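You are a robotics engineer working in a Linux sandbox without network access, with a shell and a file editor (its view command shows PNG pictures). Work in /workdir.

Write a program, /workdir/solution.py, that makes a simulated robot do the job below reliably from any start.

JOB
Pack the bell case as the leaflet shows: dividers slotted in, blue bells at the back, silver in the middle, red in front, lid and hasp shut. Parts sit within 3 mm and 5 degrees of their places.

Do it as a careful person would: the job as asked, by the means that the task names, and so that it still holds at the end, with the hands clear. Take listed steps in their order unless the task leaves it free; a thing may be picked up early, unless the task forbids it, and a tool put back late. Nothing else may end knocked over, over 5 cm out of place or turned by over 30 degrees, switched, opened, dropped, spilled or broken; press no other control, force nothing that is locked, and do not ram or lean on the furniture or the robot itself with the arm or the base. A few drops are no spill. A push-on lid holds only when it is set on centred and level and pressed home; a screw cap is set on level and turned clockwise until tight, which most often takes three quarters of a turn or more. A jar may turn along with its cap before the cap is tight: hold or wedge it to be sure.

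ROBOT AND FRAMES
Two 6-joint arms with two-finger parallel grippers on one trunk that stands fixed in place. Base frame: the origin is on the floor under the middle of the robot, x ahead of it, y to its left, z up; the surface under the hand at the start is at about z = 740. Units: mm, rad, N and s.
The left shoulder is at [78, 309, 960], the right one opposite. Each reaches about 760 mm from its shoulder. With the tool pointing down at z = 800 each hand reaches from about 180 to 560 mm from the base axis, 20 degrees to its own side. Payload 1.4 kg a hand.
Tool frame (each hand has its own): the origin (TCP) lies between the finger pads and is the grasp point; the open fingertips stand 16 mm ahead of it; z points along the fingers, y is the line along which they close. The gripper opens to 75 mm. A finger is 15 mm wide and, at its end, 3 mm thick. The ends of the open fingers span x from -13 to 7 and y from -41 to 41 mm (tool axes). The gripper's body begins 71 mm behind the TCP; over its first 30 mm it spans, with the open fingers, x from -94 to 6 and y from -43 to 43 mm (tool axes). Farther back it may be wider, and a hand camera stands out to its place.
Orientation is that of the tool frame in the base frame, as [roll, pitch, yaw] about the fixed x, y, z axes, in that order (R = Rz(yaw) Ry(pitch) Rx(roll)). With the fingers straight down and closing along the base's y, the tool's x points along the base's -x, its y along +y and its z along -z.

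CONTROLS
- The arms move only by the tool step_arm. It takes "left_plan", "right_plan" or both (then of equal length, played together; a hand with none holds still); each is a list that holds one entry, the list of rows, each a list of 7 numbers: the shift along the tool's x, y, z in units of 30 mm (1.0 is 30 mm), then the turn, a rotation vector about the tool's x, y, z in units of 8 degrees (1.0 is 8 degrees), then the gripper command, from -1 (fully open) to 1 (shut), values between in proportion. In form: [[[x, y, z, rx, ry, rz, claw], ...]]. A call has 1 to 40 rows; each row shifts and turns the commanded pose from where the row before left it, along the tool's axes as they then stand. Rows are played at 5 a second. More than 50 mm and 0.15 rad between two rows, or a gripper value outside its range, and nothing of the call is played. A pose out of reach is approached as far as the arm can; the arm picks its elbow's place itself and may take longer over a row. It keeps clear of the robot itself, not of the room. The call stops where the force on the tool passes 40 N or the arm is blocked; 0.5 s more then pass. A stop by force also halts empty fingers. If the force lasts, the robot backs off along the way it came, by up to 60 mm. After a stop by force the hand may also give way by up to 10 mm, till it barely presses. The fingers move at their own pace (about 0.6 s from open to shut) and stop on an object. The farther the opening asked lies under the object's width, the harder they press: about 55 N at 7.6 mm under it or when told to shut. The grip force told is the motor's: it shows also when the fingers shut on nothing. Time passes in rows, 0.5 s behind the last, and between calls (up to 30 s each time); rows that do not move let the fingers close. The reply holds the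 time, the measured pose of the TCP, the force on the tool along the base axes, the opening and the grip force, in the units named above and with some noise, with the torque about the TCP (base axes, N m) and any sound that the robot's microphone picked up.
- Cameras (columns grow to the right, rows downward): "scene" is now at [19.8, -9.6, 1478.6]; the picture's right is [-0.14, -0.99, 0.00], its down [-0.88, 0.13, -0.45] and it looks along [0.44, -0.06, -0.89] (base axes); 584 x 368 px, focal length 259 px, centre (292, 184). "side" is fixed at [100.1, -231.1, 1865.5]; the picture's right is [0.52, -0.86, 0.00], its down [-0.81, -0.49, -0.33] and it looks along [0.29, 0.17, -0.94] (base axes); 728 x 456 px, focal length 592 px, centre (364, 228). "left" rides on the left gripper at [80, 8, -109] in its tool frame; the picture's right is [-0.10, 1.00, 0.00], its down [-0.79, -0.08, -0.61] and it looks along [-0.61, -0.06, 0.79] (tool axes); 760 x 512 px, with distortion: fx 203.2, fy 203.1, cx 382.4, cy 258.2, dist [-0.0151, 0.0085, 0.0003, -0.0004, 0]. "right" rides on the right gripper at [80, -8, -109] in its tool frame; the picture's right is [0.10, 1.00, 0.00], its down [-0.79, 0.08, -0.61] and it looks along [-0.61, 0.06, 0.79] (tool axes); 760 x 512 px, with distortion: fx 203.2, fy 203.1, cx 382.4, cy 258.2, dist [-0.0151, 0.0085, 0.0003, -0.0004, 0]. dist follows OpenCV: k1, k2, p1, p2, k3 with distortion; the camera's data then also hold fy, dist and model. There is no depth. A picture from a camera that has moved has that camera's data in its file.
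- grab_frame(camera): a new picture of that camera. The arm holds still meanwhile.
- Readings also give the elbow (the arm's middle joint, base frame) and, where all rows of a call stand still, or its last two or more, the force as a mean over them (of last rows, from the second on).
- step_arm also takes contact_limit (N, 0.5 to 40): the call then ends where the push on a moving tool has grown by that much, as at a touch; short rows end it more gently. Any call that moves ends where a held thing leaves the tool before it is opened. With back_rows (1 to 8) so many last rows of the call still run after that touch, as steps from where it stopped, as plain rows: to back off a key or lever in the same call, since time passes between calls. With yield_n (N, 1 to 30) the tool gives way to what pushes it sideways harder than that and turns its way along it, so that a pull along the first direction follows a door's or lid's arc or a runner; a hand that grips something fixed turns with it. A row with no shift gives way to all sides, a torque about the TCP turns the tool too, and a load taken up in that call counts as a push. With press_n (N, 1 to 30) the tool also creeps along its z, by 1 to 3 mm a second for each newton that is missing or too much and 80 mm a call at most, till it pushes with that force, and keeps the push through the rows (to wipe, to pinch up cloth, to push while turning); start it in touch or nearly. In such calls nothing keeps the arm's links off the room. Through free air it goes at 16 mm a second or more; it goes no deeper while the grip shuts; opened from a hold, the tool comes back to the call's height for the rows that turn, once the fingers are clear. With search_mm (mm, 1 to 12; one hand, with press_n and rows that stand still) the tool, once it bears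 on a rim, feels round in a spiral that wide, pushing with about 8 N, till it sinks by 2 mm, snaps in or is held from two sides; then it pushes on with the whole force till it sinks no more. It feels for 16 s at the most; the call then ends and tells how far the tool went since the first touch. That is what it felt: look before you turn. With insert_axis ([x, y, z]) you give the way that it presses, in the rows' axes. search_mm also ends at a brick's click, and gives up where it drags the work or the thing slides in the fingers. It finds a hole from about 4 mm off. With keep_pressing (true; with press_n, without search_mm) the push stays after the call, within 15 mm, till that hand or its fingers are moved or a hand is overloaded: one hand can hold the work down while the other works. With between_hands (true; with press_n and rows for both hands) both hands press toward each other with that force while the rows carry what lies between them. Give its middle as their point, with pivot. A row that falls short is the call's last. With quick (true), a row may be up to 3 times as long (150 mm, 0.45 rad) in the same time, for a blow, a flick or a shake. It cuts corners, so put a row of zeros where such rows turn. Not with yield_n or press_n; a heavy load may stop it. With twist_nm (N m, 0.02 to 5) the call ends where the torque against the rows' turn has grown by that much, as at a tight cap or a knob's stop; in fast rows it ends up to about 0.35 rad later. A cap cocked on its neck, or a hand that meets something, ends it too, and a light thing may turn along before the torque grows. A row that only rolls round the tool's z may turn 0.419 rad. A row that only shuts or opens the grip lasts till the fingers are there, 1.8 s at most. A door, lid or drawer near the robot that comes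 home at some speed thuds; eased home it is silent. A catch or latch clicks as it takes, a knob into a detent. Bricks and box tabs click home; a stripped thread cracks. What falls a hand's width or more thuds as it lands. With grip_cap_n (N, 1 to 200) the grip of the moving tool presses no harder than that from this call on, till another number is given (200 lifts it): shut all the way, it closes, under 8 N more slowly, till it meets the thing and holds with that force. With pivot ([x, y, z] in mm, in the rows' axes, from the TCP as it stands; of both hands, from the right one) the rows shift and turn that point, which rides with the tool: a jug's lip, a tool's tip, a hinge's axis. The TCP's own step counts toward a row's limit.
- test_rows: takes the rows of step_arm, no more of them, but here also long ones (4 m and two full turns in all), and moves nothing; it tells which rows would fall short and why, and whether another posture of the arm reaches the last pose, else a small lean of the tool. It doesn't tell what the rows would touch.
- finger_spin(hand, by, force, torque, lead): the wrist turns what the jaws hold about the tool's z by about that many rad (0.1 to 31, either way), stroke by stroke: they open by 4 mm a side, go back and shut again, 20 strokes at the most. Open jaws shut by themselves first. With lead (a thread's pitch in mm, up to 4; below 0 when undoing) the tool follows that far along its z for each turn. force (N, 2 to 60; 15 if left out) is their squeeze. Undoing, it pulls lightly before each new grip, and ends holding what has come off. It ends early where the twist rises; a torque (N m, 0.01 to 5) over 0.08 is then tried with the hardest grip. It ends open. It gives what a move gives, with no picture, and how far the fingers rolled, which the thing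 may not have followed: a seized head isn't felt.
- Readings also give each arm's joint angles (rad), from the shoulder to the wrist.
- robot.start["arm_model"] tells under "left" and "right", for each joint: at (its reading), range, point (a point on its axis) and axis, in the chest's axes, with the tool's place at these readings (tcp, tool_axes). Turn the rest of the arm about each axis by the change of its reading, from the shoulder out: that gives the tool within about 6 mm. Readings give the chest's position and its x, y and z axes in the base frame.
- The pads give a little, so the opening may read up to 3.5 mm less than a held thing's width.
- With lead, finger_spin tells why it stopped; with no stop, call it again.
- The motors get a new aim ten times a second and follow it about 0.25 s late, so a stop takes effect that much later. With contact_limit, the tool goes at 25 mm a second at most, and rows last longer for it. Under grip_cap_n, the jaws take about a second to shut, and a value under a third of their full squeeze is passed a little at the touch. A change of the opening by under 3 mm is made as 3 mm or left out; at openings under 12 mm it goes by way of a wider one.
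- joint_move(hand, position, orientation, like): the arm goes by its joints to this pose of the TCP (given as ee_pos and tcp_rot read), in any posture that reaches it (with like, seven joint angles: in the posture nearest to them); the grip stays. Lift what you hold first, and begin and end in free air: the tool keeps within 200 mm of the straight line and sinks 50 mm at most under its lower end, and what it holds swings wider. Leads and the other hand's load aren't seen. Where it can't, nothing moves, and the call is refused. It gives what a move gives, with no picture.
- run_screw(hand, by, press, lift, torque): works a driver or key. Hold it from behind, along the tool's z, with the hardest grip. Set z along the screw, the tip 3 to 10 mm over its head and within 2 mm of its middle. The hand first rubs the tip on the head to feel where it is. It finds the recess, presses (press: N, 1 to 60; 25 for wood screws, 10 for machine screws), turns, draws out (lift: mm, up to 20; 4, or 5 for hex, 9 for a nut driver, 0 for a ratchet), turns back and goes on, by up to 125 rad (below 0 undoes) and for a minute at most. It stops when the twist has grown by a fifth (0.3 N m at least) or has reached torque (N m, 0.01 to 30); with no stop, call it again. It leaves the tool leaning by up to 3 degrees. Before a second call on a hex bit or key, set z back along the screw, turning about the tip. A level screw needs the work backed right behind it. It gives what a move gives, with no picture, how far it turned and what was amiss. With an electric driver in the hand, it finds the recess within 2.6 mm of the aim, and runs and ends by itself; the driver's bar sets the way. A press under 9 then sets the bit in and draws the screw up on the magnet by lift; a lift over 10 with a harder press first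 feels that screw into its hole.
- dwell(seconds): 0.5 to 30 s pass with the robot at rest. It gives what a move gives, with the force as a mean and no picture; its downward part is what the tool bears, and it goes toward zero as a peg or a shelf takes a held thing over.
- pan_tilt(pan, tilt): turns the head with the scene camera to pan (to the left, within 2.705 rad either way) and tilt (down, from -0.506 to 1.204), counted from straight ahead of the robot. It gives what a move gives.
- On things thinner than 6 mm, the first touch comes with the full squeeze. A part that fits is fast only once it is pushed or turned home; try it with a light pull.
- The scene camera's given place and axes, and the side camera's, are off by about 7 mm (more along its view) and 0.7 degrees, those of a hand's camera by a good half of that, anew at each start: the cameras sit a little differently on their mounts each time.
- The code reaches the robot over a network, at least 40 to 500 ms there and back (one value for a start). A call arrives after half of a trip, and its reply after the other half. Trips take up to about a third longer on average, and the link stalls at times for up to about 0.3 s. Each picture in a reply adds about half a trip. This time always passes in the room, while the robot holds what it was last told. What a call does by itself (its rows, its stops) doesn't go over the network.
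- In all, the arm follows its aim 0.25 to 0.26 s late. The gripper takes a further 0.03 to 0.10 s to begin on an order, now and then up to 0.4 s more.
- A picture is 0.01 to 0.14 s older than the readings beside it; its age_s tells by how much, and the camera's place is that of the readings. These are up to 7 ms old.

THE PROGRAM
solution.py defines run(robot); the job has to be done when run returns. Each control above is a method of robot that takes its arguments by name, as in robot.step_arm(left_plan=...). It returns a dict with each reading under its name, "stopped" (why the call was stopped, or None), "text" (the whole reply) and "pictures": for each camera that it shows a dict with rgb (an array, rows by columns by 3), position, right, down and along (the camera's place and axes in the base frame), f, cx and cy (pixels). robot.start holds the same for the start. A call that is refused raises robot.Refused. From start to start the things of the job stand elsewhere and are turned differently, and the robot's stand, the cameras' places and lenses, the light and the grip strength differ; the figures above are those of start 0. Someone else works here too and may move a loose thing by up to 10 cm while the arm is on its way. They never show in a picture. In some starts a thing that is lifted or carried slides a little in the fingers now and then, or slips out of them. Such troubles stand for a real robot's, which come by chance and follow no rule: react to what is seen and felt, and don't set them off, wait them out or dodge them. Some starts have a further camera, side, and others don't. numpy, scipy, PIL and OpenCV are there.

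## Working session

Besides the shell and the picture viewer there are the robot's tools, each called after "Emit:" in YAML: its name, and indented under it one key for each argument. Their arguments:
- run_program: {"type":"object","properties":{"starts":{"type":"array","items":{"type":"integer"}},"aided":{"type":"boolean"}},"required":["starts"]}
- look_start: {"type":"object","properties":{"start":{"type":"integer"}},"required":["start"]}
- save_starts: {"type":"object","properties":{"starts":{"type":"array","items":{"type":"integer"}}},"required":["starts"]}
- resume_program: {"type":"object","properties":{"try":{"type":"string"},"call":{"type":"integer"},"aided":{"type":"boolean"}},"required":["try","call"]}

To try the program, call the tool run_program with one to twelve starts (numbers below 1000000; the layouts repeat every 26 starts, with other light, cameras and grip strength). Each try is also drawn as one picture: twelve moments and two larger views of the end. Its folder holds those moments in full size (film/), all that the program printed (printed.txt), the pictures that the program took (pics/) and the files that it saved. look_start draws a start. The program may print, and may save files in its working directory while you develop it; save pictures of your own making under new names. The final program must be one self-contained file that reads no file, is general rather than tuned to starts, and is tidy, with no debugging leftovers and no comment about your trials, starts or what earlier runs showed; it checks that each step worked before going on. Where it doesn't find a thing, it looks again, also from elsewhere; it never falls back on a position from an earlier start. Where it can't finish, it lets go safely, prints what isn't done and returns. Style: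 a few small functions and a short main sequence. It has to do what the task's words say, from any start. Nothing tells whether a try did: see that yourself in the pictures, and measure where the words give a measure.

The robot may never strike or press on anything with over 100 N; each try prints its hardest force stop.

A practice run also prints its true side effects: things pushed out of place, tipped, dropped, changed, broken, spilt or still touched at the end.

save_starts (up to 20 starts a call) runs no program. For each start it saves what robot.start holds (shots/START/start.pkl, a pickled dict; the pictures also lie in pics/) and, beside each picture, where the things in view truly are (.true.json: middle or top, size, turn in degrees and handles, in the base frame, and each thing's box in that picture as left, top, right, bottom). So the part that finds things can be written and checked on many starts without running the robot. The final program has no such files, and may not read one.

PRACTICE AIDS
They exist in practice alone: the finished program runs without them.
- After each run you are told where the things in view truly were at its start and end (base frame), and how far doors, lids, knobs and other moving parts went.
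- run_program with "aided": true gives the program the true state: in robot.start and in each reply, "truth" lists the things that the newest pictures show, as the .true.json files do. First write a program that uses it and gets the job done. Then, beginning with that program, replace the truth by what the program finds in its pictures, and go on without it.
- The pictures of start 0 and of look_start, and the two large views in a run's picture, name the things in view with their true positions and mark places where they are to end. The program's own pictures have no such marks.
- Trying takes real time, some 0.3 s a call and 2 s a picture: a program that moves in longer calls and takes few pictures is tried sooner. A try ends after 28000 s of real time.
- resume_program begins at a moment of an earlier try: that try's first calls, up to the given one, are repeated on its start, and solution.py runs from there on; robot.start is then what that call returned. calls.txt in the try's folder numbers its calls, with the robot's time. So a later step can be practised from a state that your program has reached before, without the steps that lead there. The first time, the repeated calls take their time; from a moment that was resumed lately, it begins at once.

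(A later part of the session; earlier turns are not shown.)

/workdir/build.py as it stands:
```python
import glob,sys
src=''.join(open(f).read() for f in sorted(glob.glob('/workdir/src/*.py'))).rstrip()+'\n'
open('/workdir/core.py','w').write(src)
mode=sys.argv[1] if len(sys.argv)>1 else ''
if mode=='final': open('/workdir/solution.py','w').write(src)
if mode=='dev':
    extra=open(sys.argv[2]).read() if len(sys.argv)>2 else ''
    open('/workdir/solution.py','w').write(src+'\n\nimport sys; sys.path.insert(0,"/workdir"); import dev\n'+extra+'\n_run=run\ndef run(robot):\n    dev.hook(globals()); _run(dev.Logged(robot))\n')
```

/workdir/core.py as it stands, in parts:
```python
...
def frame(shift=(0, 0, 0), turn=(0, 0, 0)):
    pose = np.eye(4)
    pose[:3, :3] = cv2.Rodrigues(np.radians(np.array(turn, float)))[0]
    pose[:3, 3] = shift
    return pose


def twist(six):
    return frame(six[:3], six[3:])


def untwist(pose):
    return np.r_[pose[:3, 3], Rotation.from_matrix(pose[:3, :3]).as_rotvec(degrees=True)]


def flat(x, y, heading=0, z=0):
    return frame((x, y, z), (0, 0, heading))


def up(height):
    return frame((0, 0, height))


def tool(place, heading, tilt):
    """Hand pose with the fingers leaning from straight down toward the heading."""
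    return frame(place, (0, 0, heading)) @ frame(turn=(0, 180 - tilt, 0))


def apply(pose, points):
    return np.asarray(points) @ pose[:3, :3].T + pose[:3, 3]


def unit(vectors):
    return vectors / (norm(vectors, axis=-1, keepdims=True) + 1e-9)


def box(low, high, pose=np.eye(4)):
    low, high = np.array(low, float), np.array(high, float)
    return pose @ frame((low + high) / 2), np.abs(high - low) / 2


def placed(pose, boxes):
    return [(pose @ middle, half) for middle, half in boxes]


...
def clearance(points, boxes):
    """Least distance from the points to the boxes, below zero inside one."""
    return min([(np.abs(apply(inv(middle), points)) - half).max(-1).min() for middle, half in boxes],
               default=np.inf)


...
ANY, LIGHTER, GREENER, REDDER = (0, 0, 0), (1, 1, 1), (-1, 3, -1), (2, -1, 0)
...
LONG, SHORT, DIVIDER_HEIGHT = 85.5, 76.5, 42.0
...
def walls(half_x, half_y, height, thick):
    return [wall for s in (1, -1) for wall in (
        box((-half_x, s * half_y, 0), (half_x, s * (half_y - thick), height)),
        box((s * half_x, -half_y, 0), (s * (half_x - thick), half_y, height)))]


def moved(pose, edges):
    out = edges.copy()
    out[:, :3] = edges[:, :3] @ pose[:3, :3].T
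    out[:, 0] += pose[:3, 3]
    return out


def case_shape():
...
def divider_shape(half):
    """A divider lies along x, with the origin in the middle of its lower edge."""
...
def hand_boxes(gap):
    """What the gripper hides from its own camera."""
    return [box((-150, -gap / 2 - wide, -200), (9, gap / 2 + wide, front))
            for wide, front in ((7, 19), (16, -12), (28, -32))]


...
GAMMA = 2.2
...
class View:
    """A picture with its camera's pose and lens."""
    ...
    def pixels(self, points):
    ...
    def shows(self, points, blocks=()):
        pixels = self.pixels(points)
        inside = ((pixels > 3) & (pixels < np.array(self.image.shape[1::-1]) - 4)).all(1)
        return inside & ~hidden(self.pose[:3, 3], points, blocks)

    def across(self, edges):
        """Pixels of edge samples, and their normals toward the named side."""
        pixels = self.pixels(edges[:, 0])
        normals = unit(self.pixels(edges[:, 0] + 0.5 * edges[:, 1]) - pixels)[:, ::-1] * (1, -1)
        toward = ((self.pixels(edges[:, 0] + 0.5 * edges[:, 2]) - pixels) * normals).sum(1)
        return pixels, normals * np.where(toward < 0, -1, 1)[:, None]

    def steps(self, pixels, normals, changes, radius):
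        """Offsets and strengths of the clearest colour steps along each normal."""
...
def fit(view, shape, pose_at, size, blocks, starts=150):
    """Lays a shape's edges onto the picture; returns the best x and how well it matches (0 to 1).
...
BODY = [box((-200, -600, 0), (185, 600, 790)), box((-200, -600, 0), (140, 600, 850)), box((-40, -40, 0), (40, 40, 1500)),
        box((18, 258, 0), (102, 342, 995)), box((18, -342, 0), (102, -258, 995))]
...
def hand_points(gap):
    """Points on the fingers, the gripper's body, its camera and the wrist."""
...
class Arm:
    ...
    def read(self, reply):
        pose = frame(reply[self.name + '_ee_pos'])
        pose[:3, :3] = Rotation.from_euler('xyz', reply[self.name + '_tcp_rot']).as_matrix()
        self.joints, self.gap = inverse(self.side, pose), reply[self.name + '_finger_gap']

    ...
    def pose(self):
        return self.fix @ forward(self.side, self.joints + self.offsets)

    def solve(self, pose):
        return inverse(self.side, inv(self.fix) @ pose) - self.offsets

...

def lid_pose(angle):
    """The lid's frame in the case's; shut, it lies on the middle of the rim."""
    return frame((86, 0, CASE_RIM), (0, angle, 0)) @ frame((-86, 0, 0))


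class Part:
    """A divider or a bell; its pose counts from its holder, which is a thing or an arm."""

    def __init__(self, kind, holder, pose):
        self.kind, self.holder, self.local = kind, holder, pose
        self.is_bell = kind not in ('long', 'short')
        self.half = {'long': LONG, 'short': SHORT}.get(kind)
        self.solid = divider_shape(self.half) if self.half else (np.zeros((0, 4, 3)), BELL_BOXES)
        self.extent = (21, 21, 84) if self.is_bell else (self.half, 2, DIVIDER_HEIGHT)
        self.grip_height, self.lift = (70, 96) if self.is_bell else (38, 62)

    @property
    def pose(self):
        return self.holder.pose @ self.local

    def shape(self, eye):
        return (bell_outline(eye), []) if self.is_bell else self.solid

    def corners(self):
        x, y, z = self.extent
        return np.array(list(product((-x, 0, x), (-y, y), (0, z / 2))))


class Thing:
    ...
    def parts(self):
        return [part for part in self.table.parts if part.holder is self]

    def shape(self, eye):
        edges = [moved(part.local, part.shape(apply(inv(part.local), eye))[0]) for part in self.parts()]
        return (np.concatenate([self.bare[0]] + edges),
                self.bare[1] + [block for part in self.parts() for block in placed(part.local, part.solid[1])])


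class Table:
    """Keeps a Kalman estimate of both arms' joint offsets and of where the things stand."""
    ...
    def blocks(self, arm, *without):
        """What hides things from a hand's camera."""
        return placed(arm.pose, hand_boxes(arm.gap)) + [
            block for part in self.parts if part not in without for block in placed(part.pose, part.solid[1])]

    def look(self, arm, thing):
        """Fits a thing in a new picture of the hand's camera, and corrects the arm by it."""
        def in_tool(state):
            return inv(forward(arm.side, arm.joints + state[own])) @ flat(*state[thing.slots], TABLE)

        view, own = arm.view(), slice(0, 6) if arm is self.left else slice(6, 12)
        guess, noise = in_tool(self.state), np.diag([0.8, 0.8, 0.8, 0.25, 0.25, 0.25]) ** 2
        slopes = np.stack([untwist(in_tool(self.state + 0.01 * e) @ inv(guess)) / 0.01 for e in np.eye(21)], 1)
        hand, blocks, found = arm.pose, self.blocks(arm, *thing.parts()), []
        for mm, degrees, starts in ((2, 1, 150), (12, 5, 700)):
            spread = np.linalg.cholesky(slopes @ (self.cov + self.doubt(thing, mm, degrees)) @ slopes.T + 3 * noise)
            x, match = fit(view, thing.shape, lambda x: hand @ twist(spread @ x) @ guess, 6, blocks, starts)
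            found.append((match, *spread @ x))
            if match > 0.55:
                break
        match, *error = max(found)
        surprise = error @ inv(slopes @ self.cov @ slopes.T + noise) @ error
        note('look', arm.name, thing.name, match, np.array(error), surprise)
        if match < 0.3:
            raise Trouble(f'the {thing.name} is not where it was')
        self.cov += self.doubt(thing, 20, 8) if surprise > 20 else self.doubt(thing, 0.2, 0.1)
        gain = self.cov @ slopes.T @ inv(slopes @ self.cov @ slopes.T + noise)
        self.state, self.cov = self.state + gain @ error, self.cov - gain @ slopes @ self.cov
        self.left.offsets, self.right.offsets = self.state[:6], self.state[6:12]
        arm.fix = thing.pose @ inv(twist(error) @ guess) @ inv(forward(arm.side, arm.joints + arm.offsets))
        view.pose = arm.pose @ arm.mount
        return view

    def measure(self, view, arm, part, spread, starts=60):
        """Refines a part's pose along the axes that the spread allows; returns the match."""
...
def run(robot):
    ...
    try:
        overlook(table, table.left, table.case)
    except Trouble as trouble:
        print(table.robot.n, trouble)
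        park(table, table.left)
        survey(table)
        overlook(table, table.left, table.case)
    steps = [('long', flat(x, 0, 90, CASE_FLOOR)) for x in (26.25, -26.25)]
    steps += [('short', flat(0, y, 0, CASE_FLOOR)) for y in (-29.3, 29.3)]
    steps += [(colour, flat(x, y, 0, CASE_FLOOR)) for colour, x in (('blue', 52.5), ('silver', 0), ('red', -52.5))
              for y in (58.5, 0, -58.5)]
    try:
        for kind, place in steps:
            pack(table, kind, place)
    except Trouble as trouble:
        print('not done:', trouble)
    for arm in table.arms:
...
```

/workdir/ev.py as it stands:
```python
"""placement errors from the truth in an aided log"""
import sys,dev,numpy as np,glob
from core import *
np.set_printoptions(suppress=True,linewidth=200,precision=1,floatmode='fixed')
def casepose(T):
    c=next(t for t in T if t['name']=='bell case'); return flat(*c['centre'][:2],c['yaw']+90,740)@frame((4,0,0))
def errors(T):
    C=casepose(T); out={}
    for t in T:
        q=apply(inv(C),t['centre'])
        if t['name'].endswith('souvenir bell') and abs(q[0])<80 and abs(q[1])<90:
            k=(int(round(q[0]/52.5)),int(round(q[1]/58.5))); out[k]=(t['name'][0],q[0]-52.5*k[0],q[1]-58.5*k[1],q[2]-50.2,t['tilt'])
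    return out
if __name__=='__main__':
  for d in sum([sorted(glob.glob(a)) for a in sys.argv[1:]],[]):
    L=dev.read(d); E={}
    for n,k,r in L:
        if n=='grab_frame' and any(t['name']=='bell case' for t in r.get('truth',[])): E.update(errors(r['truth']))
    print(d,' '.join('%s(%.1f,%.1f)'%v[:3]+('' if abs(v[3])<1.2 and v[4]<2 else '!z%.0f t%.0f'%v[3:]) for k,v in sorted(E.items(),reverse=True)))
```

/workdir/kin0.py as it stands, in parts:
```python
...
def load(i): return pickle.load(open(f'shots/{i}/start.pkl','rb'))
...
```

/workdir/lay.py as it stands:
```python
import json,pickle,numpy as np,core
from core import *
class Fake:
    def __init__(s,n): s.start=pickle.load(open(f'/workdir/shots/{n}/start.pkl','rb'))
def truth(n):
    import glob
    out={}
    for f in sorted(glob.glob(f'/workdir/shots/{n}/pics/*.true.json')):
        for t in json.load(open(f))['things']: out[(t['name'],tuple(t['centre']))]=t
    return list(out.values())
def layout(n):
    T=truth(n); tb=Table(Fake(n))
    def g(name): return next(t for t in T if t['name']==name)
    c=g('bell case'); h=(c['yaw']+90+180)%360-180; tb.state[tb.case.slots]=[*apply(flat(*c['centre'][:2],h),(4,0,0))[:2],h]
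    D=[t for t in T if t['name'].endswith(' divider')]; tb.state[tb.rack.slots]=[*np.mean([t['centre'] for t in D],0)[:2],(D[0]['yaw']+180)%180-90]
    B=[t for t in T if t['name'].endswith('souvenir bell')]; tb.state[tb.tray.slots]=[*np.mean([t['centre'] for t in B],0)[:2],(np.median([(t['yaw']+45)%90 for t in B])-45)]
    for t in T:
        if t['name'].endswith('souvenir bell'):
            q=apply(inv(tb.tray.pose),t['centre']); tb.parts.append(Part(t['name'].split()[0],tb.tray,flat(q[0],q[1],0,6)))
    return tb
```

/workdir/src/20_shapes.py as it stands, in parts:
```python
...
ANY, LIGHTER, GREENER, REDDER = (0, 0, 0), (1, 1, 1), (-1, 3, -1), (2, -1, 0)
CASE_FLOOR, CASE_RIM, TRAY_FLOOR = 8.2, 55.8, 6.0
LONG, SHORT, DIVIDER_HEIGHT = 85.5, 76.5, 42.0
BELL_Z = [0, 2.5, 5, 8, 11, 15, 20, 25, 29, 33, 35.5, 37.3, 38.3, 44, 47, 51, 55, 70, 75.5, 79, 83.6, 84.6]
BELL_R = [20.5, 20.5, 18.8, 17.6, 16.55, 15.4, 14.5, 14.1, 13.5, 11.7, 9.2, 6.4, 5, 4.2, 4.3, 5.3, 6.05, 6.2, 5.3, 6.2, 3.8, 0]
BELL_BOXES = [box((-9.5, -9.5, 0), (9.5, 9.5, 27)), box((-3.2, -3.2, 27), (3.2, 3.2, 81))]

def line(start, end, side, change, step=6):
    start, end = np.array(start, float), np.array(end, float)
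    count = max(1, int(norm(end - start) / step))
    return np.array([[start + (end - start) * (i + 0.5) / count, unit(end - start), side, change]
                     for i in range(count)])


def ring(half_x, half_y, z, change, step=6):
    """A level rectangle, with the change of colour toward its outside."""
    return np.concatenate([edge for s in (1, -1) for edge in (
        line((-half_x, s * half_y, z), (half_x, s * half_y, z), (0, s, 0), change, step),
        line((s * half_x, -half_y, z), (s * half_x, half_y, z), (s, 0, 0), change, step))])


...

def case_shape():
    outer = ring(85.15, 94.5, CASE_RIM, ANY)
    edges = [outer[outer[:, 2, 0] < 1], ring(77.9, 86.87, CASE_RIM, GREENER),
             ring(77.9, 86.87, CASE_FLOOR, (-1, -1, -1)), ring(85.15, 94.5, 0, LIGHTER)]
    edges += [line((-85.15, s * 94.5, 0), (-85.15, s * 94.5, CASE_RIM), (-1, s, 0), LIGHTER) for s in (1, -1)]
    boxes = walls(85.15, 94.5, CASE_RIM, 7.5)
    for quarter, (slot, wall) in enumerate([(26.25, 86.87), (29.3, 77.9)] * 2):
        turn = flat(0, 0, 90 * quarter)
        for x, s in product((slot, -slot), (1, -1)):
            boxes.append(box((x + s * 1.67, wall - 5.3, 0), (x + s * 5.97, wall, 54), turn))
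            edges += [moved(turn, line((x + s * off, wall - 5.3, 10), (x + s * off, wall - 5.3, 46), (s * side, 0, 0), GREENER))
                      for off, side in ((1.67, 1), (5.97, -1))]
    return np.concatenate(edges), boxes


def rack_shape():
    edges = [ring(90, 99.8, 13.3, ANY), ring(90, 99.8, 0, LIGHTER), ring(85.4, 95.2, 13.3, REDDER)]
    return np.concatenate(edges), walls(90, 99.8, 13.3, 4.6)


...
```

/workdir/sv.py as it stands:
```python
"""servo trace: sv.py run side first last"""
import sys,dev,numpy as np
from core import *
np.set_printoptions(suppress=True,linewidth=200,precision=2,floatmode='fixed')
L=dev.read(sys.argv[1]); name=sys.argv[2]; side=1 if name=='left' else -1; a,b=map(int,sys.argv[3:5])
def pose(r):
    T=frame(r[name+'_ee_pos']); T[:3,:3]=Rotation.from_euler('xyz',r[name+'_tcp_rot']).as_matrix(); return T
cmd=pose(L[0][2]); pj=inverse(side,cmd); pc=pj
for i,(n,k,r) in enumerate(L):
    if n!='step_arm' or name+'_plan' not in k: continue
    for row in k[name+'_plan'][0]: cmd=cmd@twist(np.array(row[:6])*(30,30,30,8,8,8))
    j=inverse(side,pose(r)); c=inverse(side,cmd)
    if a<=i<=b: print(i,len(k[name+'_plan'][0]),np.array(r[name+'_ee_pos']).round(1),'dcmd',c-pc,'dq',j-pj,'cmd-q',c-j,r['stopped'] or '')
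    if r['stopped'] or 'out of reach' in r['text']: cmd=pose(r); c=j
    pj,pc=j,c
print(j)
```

View /workdir/v/a.png

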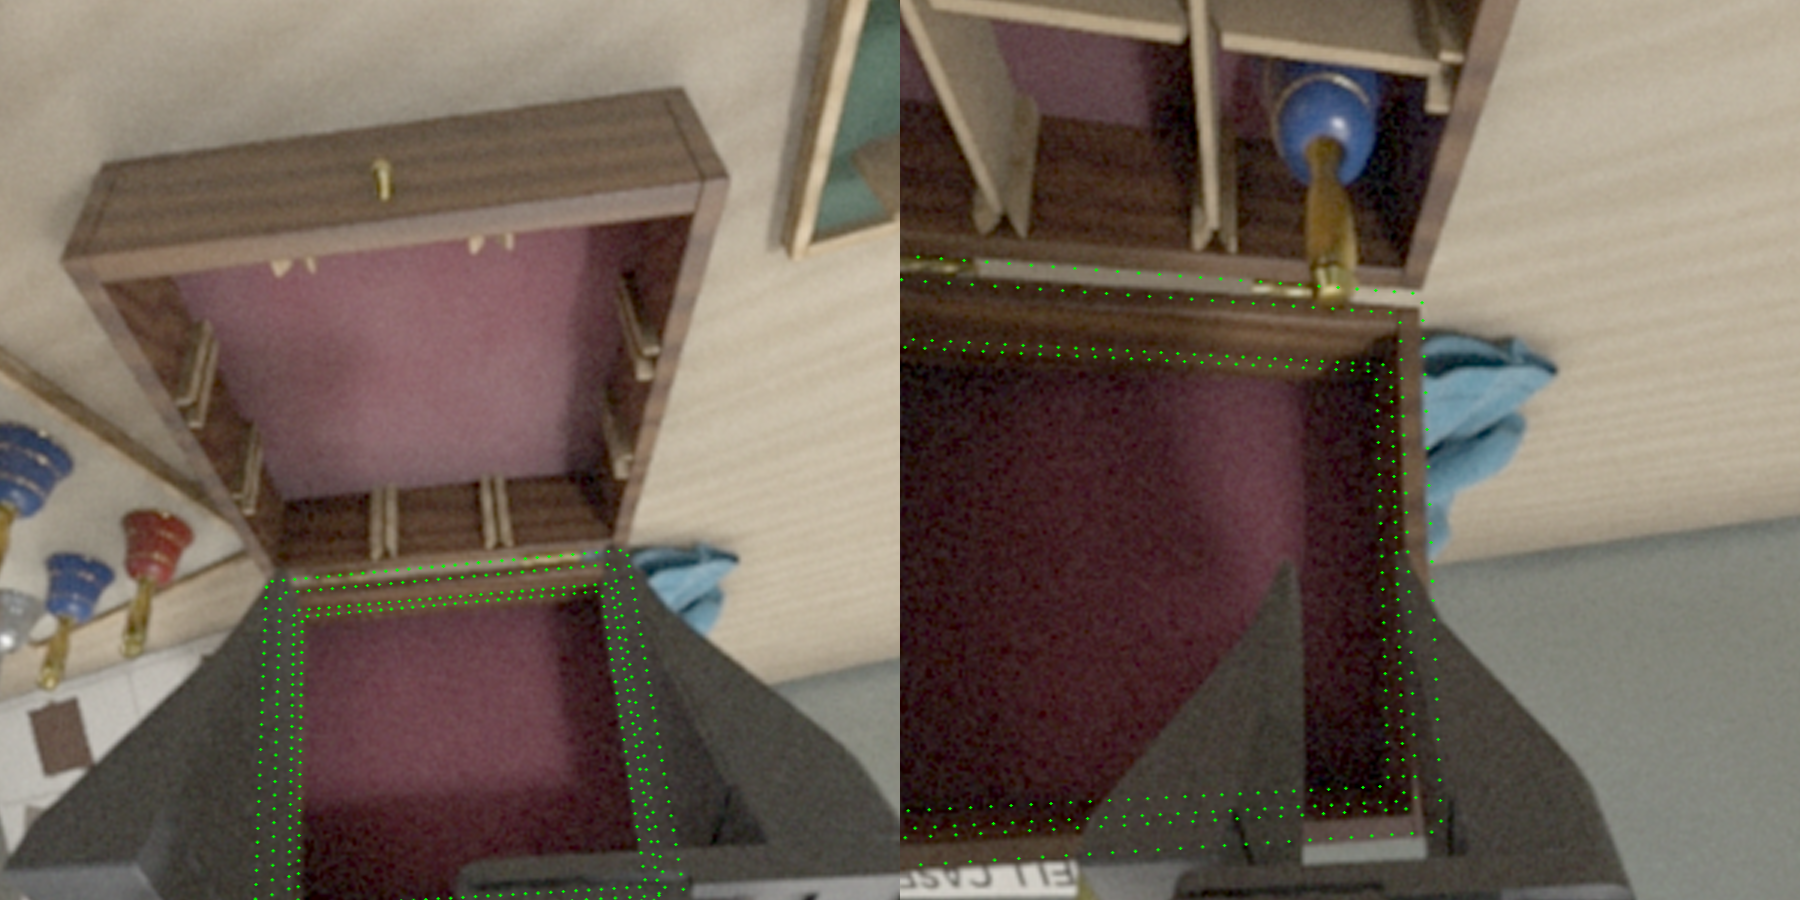

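```bash
cd /workdir && cat > g_case3.py <<'E'
import pickle,glob,numpy as np,core,sys
from core import *
np.set_printoptions(suppress=True,linewidth=220,precision=2,floatmode='fixed')
G0=dict(ox=85.5,oy=94.5,rim=56,ix=77.5,iy=86.5,floor=8.2,bx=85.5,by=94.5,top=50.2,th=1.25,sx=26.25,sy=29.25,rin=1.67,rout=5.97,rp=5.3,lx=88.5,lz=56,ang=100,depth=38,lox=85.5,loy=94.5,lix=77.5,liy=86.5)
SD=dict(oy=.02,sx=.05,sy=.05,ang=.3,lx=3,lz=3,depth=4)
names=list(G0)
def ln(a,b,side,ch,n,tag):
    a,b=np.array(a,float),np.array(b,float); TAG.extend([tag]*n)
    return np.array([[a+(b-a)*(i+.5)/n,unit(b-a),side,ch] for i in range(n)])
def rg(hx,hy,z,ch,tag):
    return np.concatenate([e for s in (1,-1) for e in (ln((-hx,s*hy,z),(hx,s*hy,z),(0,s,0),ch,28,tag+'Y'),ln((s*hx,-hy,z),(s*hx,hy,z),(s,0,0),ch,30,tag+('B' if s>0 else 'F')))])
def model(g):
    global TAG; TAG=[]
    g=type('g',(),dict(zip(names,g)))
    E=[rg(g.ox,g.oy,g.rim,ANY,'outer'),rg(g.ix,g.iy,g.rim,GREENER,'inner'),rg(g.ix,g.iy,g.floor,(-1,-1,-1),'floor'),rg(g.bx,g.by,0,LIGHTER,'foot')]
    E+=[ln((-g.bx,s*g.by,0),(-g.ox,s*g.oy,g.rim),(-1,s,0),LIGHTER,9,'post') for s in (1,-1)]
    for q,(slot,wall) in enumerate([(g.sx,g.iy),(g.sy,g.ix)]*2):
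        for x,s in product((slot,-slot),(1,-1)):
            E+=[moved(flat(0,0,90*q),ln((x+s*o,wall-g.rp,10),(x+s*o,wall-g.rp,46),(s*sd,0,0),GREENER,6,'rib')) for o,sd in ((g.rin,1),(g.rout,-1))]
    L=frame((g.lx,0,g.lz),(0,g.ang,0))@frame((-88.5,0,0))
    E+=[moved(L,e) for e in (rg(g.lox,g.loy,0,LIGHTER,'Louter'),rg(g.lix,g.liy,0,GREENER,'Linner'),rg(g.lix,g.liy,g.depth,(-1,2,-1),'Llining'))]
    for k,(x,y,h,half) in enumerate([(g.sx,0,90,LONG),(-g.sx,0,90,LONG),(0,-g.sy,0,SHORT),(0,g.sy,0,SHORT)]):
        E+=[moved(flat(x,y,h),ln((3-half,s*g.th,g.top),(half-3,s*g.th,g.top),(0,-s,0),REDDER,26,'div%d'%k)) for s in (1,-1)]
    return np.concatenate(E),L
big=[box((-15,-15,0),(15,15,36)),box((-7,-7,30),(7,7,85))]
F=[]
for d in sorted(glob.glob('runs/015_start*')):
    for c in pickle.load(open(d+'/cap.pkl','rb')):
        if c['what'][0]!='case': continue
        C=inv(c['things']['case']); v=View(c['pic']); v.pose=C@c['cam']
        bl=placed(C@c['hand'],hand_boxes(c['gap']))+case_shape()[1]; nd=0
        for k,h,T in c['parts']:
            bl+=placed(C@T,big if k not in ('long','short') else divider_shape(LONG if k=='long' else SHORT)[1]); nd+=h=='case' and k in ('long','short')
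        F.append([d,c['n'],v,bl,nd,None,v.pose.copy()])
g=np.array(list(G0.values())); g0=g.copy(); E,L=model(g); TAGS=np.array(TAG)
for f in F:
    v=f[2]; f[5]=v.shows(E[:,0],[(m,h-.45) if h.min()>1 else (m,h) for m,h in f[3]+placed(L,walls(85.5,94.5,46,8))])&np.array([not t.startswith('div') or int(t[3])<f[4] for t in TAGS])
for it in range(8):
    E,L=model(g); dE=[(model(g+.05*e)[0][:,0]-E[:,0])/.05 for e in np.eye(len(g))]
    H=0;b=0;tot=0;cnt=0;rr=0; stat={}
    for d,n,v,bl,nd,m,p0 in F:
        e=E[m]; wd=[2,1.5,1][it] if it<3 else .7
        px,nn=v.across(e); W,S=v.steps(px,nn,e[:,3],7 if it<2 else 4); C=v.pose
        J=np.stack([((v.pixels(apply(C@twist(.01*u)@inv(C),e[:,0]))-px)*nn).sum(1)/.01 for u in np.eye(6)],1); x=np.zeros(6)
        for k in range(4):
            sc=S*np.exp(-.5*((W-(J@x)[:,None])/wd)**2); j=sc.argmax(1); r=W[np.arange(len(j)),j]; w=sc.max(1)
            Hp=J.T@(w[:,None]*J)+np.diag([.02]*3+[.3]*3); x=np.linalg.solve(Hp,J.T@(w*r))
        v.pose=v.pose@inv(twist(x)); r=r-J@x
        G=np.stack([((v.pixels(apply(inv(C@twist(x)@inv(C)),e[:,0]+.05*u[m]))-px)*nn).sum(1)/.05 for u in dE],1)
        K=J.T@(w[:,None]*G); H=H+G.T@(w[:,None]*G)-K.T@np.linalg.solve(Hp,K); b=b+G.T@(w*r); tot+=w.sum(); cnt+=len(w); rr+=(w*r*r).sum()
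        for t in set(TAGS[m]): q=TAGS[m]==t; stat.setdefault(t,[]).append((q.sum(),w[q].sum(),(w*r)[q].sum(),(w*r*r)[q].sum()))
    P=np.diag([1/SD.get(k,1)**2 for k in names])*3
    g=g+1.2*np.linalg.solve(H+P,b-P@(g-g0))
print('match %.3f rms %.3f'%(tot/cnt,np.sqrt(rr/tot)),' '.join('%s=%.2f'%kv for kv in zip(names,g)))
print(' | '.join('%s n%d m%.2f b%.2f'%(t,s[0]/len(F),s[1]/s[0],s[2]/s[1]) for t,v in sorted(stat.items()) for s in [np.sum(v,0)]))
D=np.array([apply(f[6]@inv(f[2].pose),(0,0,50))-(0,0,50) for f in F]); print(D.mean(0),D.std(0))
E
time python3 g_case3.py
```

```text
match 0.565 rms 0.309 ox=85.51 oy=94.50 rim=56.02 ix=77.95 iy=86.97 floor=7.77 bx=85.35 by=94.36 top=50.70 th=1.30 sx=26.31 sy=29.24 rin=1.82 rout=5.83 rp=5.42 lx=87.94 lz=55.69 ang=100.00 depth=41.07 lox=85.25 loy=94.45 lix=77.96 liy=86.67
LinnerB n20 m0.06 b-0.99 | LinnerF n8 m0.60 b0.30 | LinnerY n33 m0.41 b0.06 | LliningB n21 m0.32 b-0.07 | LliningF n8 m0.03 b0.07 | LliningY n25 m0.13 b0.11 | LouterB n20 m0.77 b0.12 | LouterF n8 m0.56 b-0.34 | LouterY n33 m0.78 b-0.03 | div0 n34 m0.79 b-0.06 | div1 n27 m0.82 b-0.00 | div2 n25 m0.84 b-0.02 | div3 n21 m0.84 b-0.06 | floorB n11 m0.44 b-0.01 | floorF n4 m0.43 b-0.12 | floorY n14 m0.32 b0.00 | footF n11 m0.45 b0.04 | footY n6 m0.52 b-0.00 | innerB n20 m0.73 b-0.12 | innerF n19 m0.73 b0.07 | innerY n40 m0.74 b0.02 | outerB n20 m0.61 b0.04 | outerF n19 m0.53 b-0.01 | outerY n39 m0.65 b0.00 | post n7 m0.62 b-0.06 | rib n71 m0.37 b-0.02
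[ 0.02 -0.15  0.25] [0.26 0.53 0.44]
real	0m12.922s
user	0m12.120s
sys	0m0.956s
```

```bash
cd /workdir && python3 - <<'E'
p='src/20_shapes.py'; s=open(p).read()
s=s.replace("CASE_FLOOR, CASE_RIM, TRAY_FLOOR = 8.2, 55.8, 6.0","CASE_FLOOR, CASE_RIM, TRAY_FLOOR = 8.5, 56.0, 6.0").replace("85.5, 76.5, 42.0","85.5, 76.5, 42.2")
a=s.index("def case_shape"); b=s.index("def rack_shape")
s=s[:a]+'''def lid_pose(angle):
    """The lid's frame in the case's; shut, it lies on the middle of the rim."""
    return frame((88, 0, CASE_RIM), (0, angle, 0)) @ frame((-88, 0, 0))


def case_shape():
    edges = [ring(85.5, 94.5, CASE_RIM, ANY), ring(78, 87, CASE_RIM, GREENER), ring(78, 87, 7.8, (-1, -1, -1), 9),
             ring(85.4, 94.4, 0, LIGHTER), moved(lid_pose(100), ring(85.5, 94.5, 0, LIGHTER))]
    edges += [line((-85.5, s * 94.5, 0), (-85.5, s * 94.5, CASE_RIM), (-1, s, 0), LIGHTER) for s in (1, -1)]
    boxes = walls(85.4, 94.4, CASE_RIM, 7.4)
    for quarter, (slot, wall) in enumerate([(26.25, 87), (29.25, 78)] * 2):
        turn = flat(0, 0, 90 * quarter)
        for x, s in product((slot, -slot), (1, -1)):
            boxes.append(box((x + s * 1.8, wall - 5.4, 0), (x + s * 5.8, wall, 54), turn))
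            edges += [moved(turn, line((x + s * off, wall - 5.4, 10), (x + s * off, wall - 5.4, 46), (s * side, 0, 0),
                                       GREENER, 9)) for off, side in ((1.8, 1), (5.8, -1))]
    return np.concatenate(edges), boxes


'''+s[b:]
s=s.replace("BELL_BOXES = [box((-9.5, -9.5, 0), (9.5, 9.5, 27)), box((-3.2, -3.2, 27), (3.2, 3.2, 81))]","BELL_BOXES = [box((-14, -14, 0), (14, 14, 33)), box((-6, -6, 33), (6, 6, 84))]")
open(p,'w').write(s)
p='src/50_table.py'; s=open(p).read()
a=s.index("def lid_pose"); b=s.index("class Part")
s=s[:a]+s[b:]
s=s.replace("""        edges = [moved(part.local, part.shape(apply(inv(part.local), eye))[0]) for part in self.parts()]
        return (np.concatenate([self.bare[0]] + edges),
                self.bare[1] + [block for part in self.parts() for block in placed(part.local, part.solid[1])])
""","""        edges = [moved(part.local, part.shape(apply(inv(part.local), eye))[0]) for part in self.landmarks()]
        return (np.concatenate([self.bare[0]] + edges),
                self.bare[1] + [block for part in self.parts() if not part.is_bell
                                for block in placed(part.local, part.solid[1])])
""")
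s=s.replace("""    def shape(self, eye):
        edges = [moved""","""    def landmarks(self):
        \"\"\"The parts that help to place the thing; packed bells do not, as they are checked against it.\"\"\"
        return [part for part in self.parts() if not (part.is_bell and self is self.table.case)]

    def shape(self, eye):
        edges = [moved""")
s=s.replace("self.blocks(arm, *thing.parts())","self.blocks(arm, *thing.landmarks())")
open(p,'w').write(s)
p='src/60_job.py'; s=open(p).read()
s=s.replace("(-29.3, 29.3)","(-29.25, 29.25)")
open(p,'w').write(s)
E
python3 build.py; cat > t4.py <<'E'
import pickle,glob,numpy as np,core,sys,ev,dev,lay
from core import *
np.set_printoptions(suppress=True,linewidth=220,precision=2,floatmode='fixed')
res=[];held=[]
for d in sorted(glob.glob('runs/015_start*')):
    CC=pickle.load(open(d+'/cap.pkl','rb'))
    for c in CC:
        if c['what'][0]!='case' or not any(k in('red','blue','silver') and h!='tray' for k,h,T in c['parts']): continue
        tb=Table(lay.Fake(0)); C=c['things']['case']; tb.state[tb.case.slots]=[*C[:2,3],untwist(C)[5]]
        class A: pose=c['hand']; gap=c['gap']
        for k,h,T in c['parts']:
            if h=='case':
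                L=inv(C)@T; L[2,3]=CASE_FLOOR; tb.parts.append(Part(k,tb.case,L))
            elif h==c['arm']: tb.parts.append(Part(k,A,inv(A.pose)@T))
        v=View(c['pic']); v.pose=c['cam']; sp=np.array([2,2,2,.5,.5,.5])
        x,m=fit(v,tb.case.shape,lambda x:A.pose@twist(x*sp)@inv(A.pose)@C,6,tb.blocks(A,*tb.case.landmarks()))
        G=A.pose@inv(twist(x*sp))@inv(A.pose); old=[p.pose for p in tb.parts if p.holder is A]; v.pose=G@v.pose; A.pose=G@A.pose
        if old:
            p=next(p for p in tb.parts if p.holder is A); mm=tb.measure(v,A,p,(2,.3,2,.3,2,0))
            dd=(inv(C)@p.pose)[:3,3]-(inv(C)@old[0])[:3,3]; held.append((p.kind[0],*dd,mm,m))
        elif c['truth'] and any(t['name']=='bell case' for t in c['truth']):
            TE=ev.errors(c['truth']); p=tb.parts[c['what'][1]] if 0 else None
            for p in tb.parts:
                if p.is_bell:
                    k=(int(round(p.local[0,3]/52.5)),int(round(p.local[1,3]/58.5))); p.local=flat(52.5*k[0],58.5*k[1],0,CASE_FLOOR)
                    mm=tb.measure(v,A,p,(2,2,0,0,0,0))
                    if k in TE and mm>.3: res.append((p.kind[0],*(p.local[:2,3]-(52.5*k[0],58.5*k[1])-TE[k][1:3]),mm,m))
for k in 'bsr':
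    a=np.array([r[1:] for r in res if r[0]==k]); print(k,len(a),'measure - truth',a.mean(0),a.std(0))
    a=np.array([r[1:] for r in held if r[0]==k]); print(k,len(a),'held new - old',a.mean(0),a.std(0))
E
time python3 t4.py
```

```text
b 70 measure - truth [-0.11 -0.28  0.49  0.70] [0.90 0.70 0.08 0.07]
b 22 held new - old [ 1.20  0.36 -2.23  0.61  0.70] [1.38 0.77 0.77 0.06 0.06]
s 42 measure - truth [-0.73 -0.46  0.46  0.68] [1.08 0.66 0.08 0.08]
s 18 held new - old [ 0.93  0.90 -2.12  0.55  0.67] [0.97 1.52 0.55 0.05 0.07]
r 17 measure - truth [-0.02 -0.47  0.44  0.65] [0.61 0.58 0.05 0.07]
r 18 held new - old [ 0.94  0.26 -1.85  0.58  0.64] [0.74 1.00 0.57 0.05 0.08]
real	0m13.595s
user	0m25.040s
sys	0m0.250s
```

```bash
cd /workdir
cat > t4.py <<'E'
from lay import *
np.set_printoptions(suppress=True,linewidth=200,precision=0)
def hasp_pose(lid,h): return lid_pose(lid)@frame((-88,0,12),(0,h,0))
P=hand_points(50); P0=hand_points(0)
for n in range(26):
    tb=layout(n); C=tb.case.pose; ob=BODY+[box((-999,-999,0),(999,999,740))]
    def room(arm,poses,P): return min(clearance(np.concatenate([apply(T,P) for T in poses]),ob),min(map(arm.slack,poses))+2)
    out=[]
    for arm in (tb.left,tb.right):
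        at=lambda a,t:C@tool(apply(hasp_pose(a,80),(0,0,-32)),0,t)
        op=[room(arm,[at(100,t),at(100,t)@up(-50)],P) for t in (45,60,75)]
        en=[room(arm,[at(a,t)],P) for a,t in ((0,30),(0,18),(20,25))]
        def push(h,hd,t,lean): return C@frame(apply(hasp_pose(0,h),(-2,0,-42)),(0,-lean,0))@tool((0,0,0),-hd*arm.side,t)@up(-16)
        pu=[room(arm,[push(h,*o) for h in (100,60,0)],P0[12:]) for o in ((0,52,0),(90,10,30),(90,25,30))]
        ho=max(room(arm,[C@tool((x,55*arm.side,120),-hd*arm.side,t)],P0) for x in (-30,20) for hd in (60,90) for t in (10,25))
        out.append('%s open%s end%s push%s hold %d'%(arm.name[0],np.array(op),np.array(en),np.array(pu),ho))
    print(n,tb.state[12:15],*out)
E
python3 t4.py
```

```text
0 [447.  59.   4.] l open[15. 44. 50.] end[33. 45. 54.] push[-9. 47. 33.] hold 60 r open[-22.   8.  37.] end[33. 45. 46.] push[-9. 58. 52.] hold 49
1 [387. 168.   1.] l open[53. 62. 43.] end[-5. 14. 39.] push[-50.  15.   4.] hold 57 r open[-22. -22.   8.] end[-5. 14. 11.] push[-50.  24.  24.] hold 36
2 [434. -28.   7.] l open[-22.  24.  38.] end[19. 32. 42.] push[-14.  51.  44.] hold 60 r open[10. 42. 58.] end[19. 32. 57.] push[-14.  42.  30.] hold 57
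3 [434. 126. -21.] l open[35. 60. 54.] end[28. 39. 47.] push[-9. 17. 16.] hold 46 r open[-22. -22. -16.] end[-22. -22. -22.] push[-22. -22.  35.] hold 38
4 [507. 170.   7.] l open[ 8. 41. 61.] end[46. 45. 60.] push[19. 38. 28.] hold 54 r open[-22. -22. -22.] end[ 12. -22. -22.] push[19. 22. 46.] hold -22
5 [481. 142.  11.] l open[18. 46. 55.] end[46. 45. 56.] push[-1. 41. 28.] hold 59 r open[-22. -22. -22.] end[39. 20. 16.] push[-1. 46. 62.] hold 7
6 [454.  33.  -8.] l open[-1. 37. 58.] end[40. 45. 58.] push[-9. 42. 31.] hold 54 r open[-22.  13.  38.] end[40. 45. 40.] push[-9. 62. 57.] hold 56
7 [404. 127.  -4.] l open[45. 67. 50.] end[-4. 21. 45.] push[-37.  21.  10.] hold 56 r open[-22. -22.  22.] end[-4. 21. 23.] push[-37.  41.  35.] hold 46
8 [465.  28.  -9.] l open[-22.  32.  54.] end[46. 45. 58.] push[-9. 44. 34.] hold 52 r open[-22.  10.  38.] end[46. 45. 39.] push[-9. 61. 58.] hold 54
9 [427. 152.   1.] l open[41. 64. 52.] end[14. 27. 48.] push[-19.  23.  12.] hold 58 r open[-22. -22.   0.] end[14. 18. 11.] push[-19.  37.  43.] hold 31
10 [458.  17.   8.] l open[-22.  29.  43.] end[44. 45. 46.] push[-9. 63. 46.] hold 60 r open[-22.  22.  46.] end[44. 45. 53.] push[-9. 54. 41.] hold 53
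11 [459.  48. -21.] l open[ 2. 40. 60.] end[45. 45. 62.] push[-9. 32. 28.] hold 46 r open[-22. -11.  26.] end[34. 29. 22.] push[-9. 35. 44.] hold 53
12 [510. 140.  14.] l open[-3. 36. 53.] end[46. 45. 54.] push[19. 49. 36.] hold 58 r open[-22. -22. -22.] end[36. 14. 10.] push[19. 44. 59.] hold -22
13 [481.  63.  -1.] l open[-11.  34.  55.] end[46. 45. 56.] push[-1. 46. 34.] hold 55 r open[-22. -22.  23.] end[46. 40. 36.] push[-1. 58. 61.] hold 40
14 [445. -26. -16.] l open[-22.  25.  48.] end[34. 45. 57.] push[-9. 48. 37.] hold 50 r open[ 0. 34. 35.] end[34. 45. 42.] push[-9. 57. 44.] hold 63
15 [430. 119.   5.] l open[35. 59. 55.] end[16. 28. 55.] push[-18.  33.  20.] hold 59 r open[-22. -22.  20.] end[16. 28. 33.] push[-18.  51.  49.] hold 39
16 [459.  63.  23.] l open[ 6. 37. 32.] end[46. 45. 41.] push[-9. 62. 44.] hold 64 r open[-22.   2.  35.] end[46. 45. 55.] push[-9. 52. 45.] hold 34
17 [451. 153.   0.] l open[33. 58. 57.] end[36. 45. 51.] push[-9. 25. 16.] hold 56 r open[-22. -22. -22.] end[24.  7. -1.] push[-9. 31. 55.] hold 22
18 [480.  94.  13.] l open[ 6. 39. 47.] end[46. 45. 51.] push[-1. 53. 38.] hold 61 r open[-22. -22.  13.] end[46. 41. 39.] push[-1. 63. 58.] hold 25
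19 [462. 164.  -4.] l open[30. 56. 57.] end[35. 45. 51.] push[-9. 23. 17.] hold 52 r open[-22. -22. -22.] end[  5. -22. -22.] push[-9. 15. 46.] hold 14
20 [412. -10. -20.] l open[ 5. 40. 60.] end[ 5. 27. 60.] push[-29.  32.  28.] hold 52 r open[ 8. 38. 27.] end[ 5. 27. 37.] push[-29.  32.  30.] hold 65
21 [352. 119.   1.] l open[50. 59. 43.] end[-13.  14.  42.] push[-69.   3.   2.] hold 54 r open[-22.  14.  33.] end[-13.  14.  35.] push[-69.   2.   2.] hold 58
22 [416. -24.  -3.] l open[-8. 33. 47.] end[ 2. 27. 50.] push[-31.  44.  41.] hold 59 r open[18. 45. 45.] end[ 2. 27. 51.] push[-31.  48.  35.] hold 62
23 [407.  74.  11.] l open[34. 50. 41.] end[-4. 24. 50.] push[-33.  38.  31.] hold 62 r open[-22.  20.  45.] end[-4. 24. 49.] push[-33.  31.  40.] hold 54
24 [400. 191. -24.] l open[54. 61. 42.] end[-2. 26. 36.] push[-31.   6.  -2.] hold 40 r open[-22. -22. -22.] end[-22. -22. -22.] push[-31. -22. -22.] hold 22
25 [441.  84.   1.] l open[24. 51. 56.] end[28. 40. 57.] push[-9. 38. 25.] hold 60 r open[-22.  -9.  30.] end[28. 40. 40.] push[-9. 51. 56.] hold 46
```

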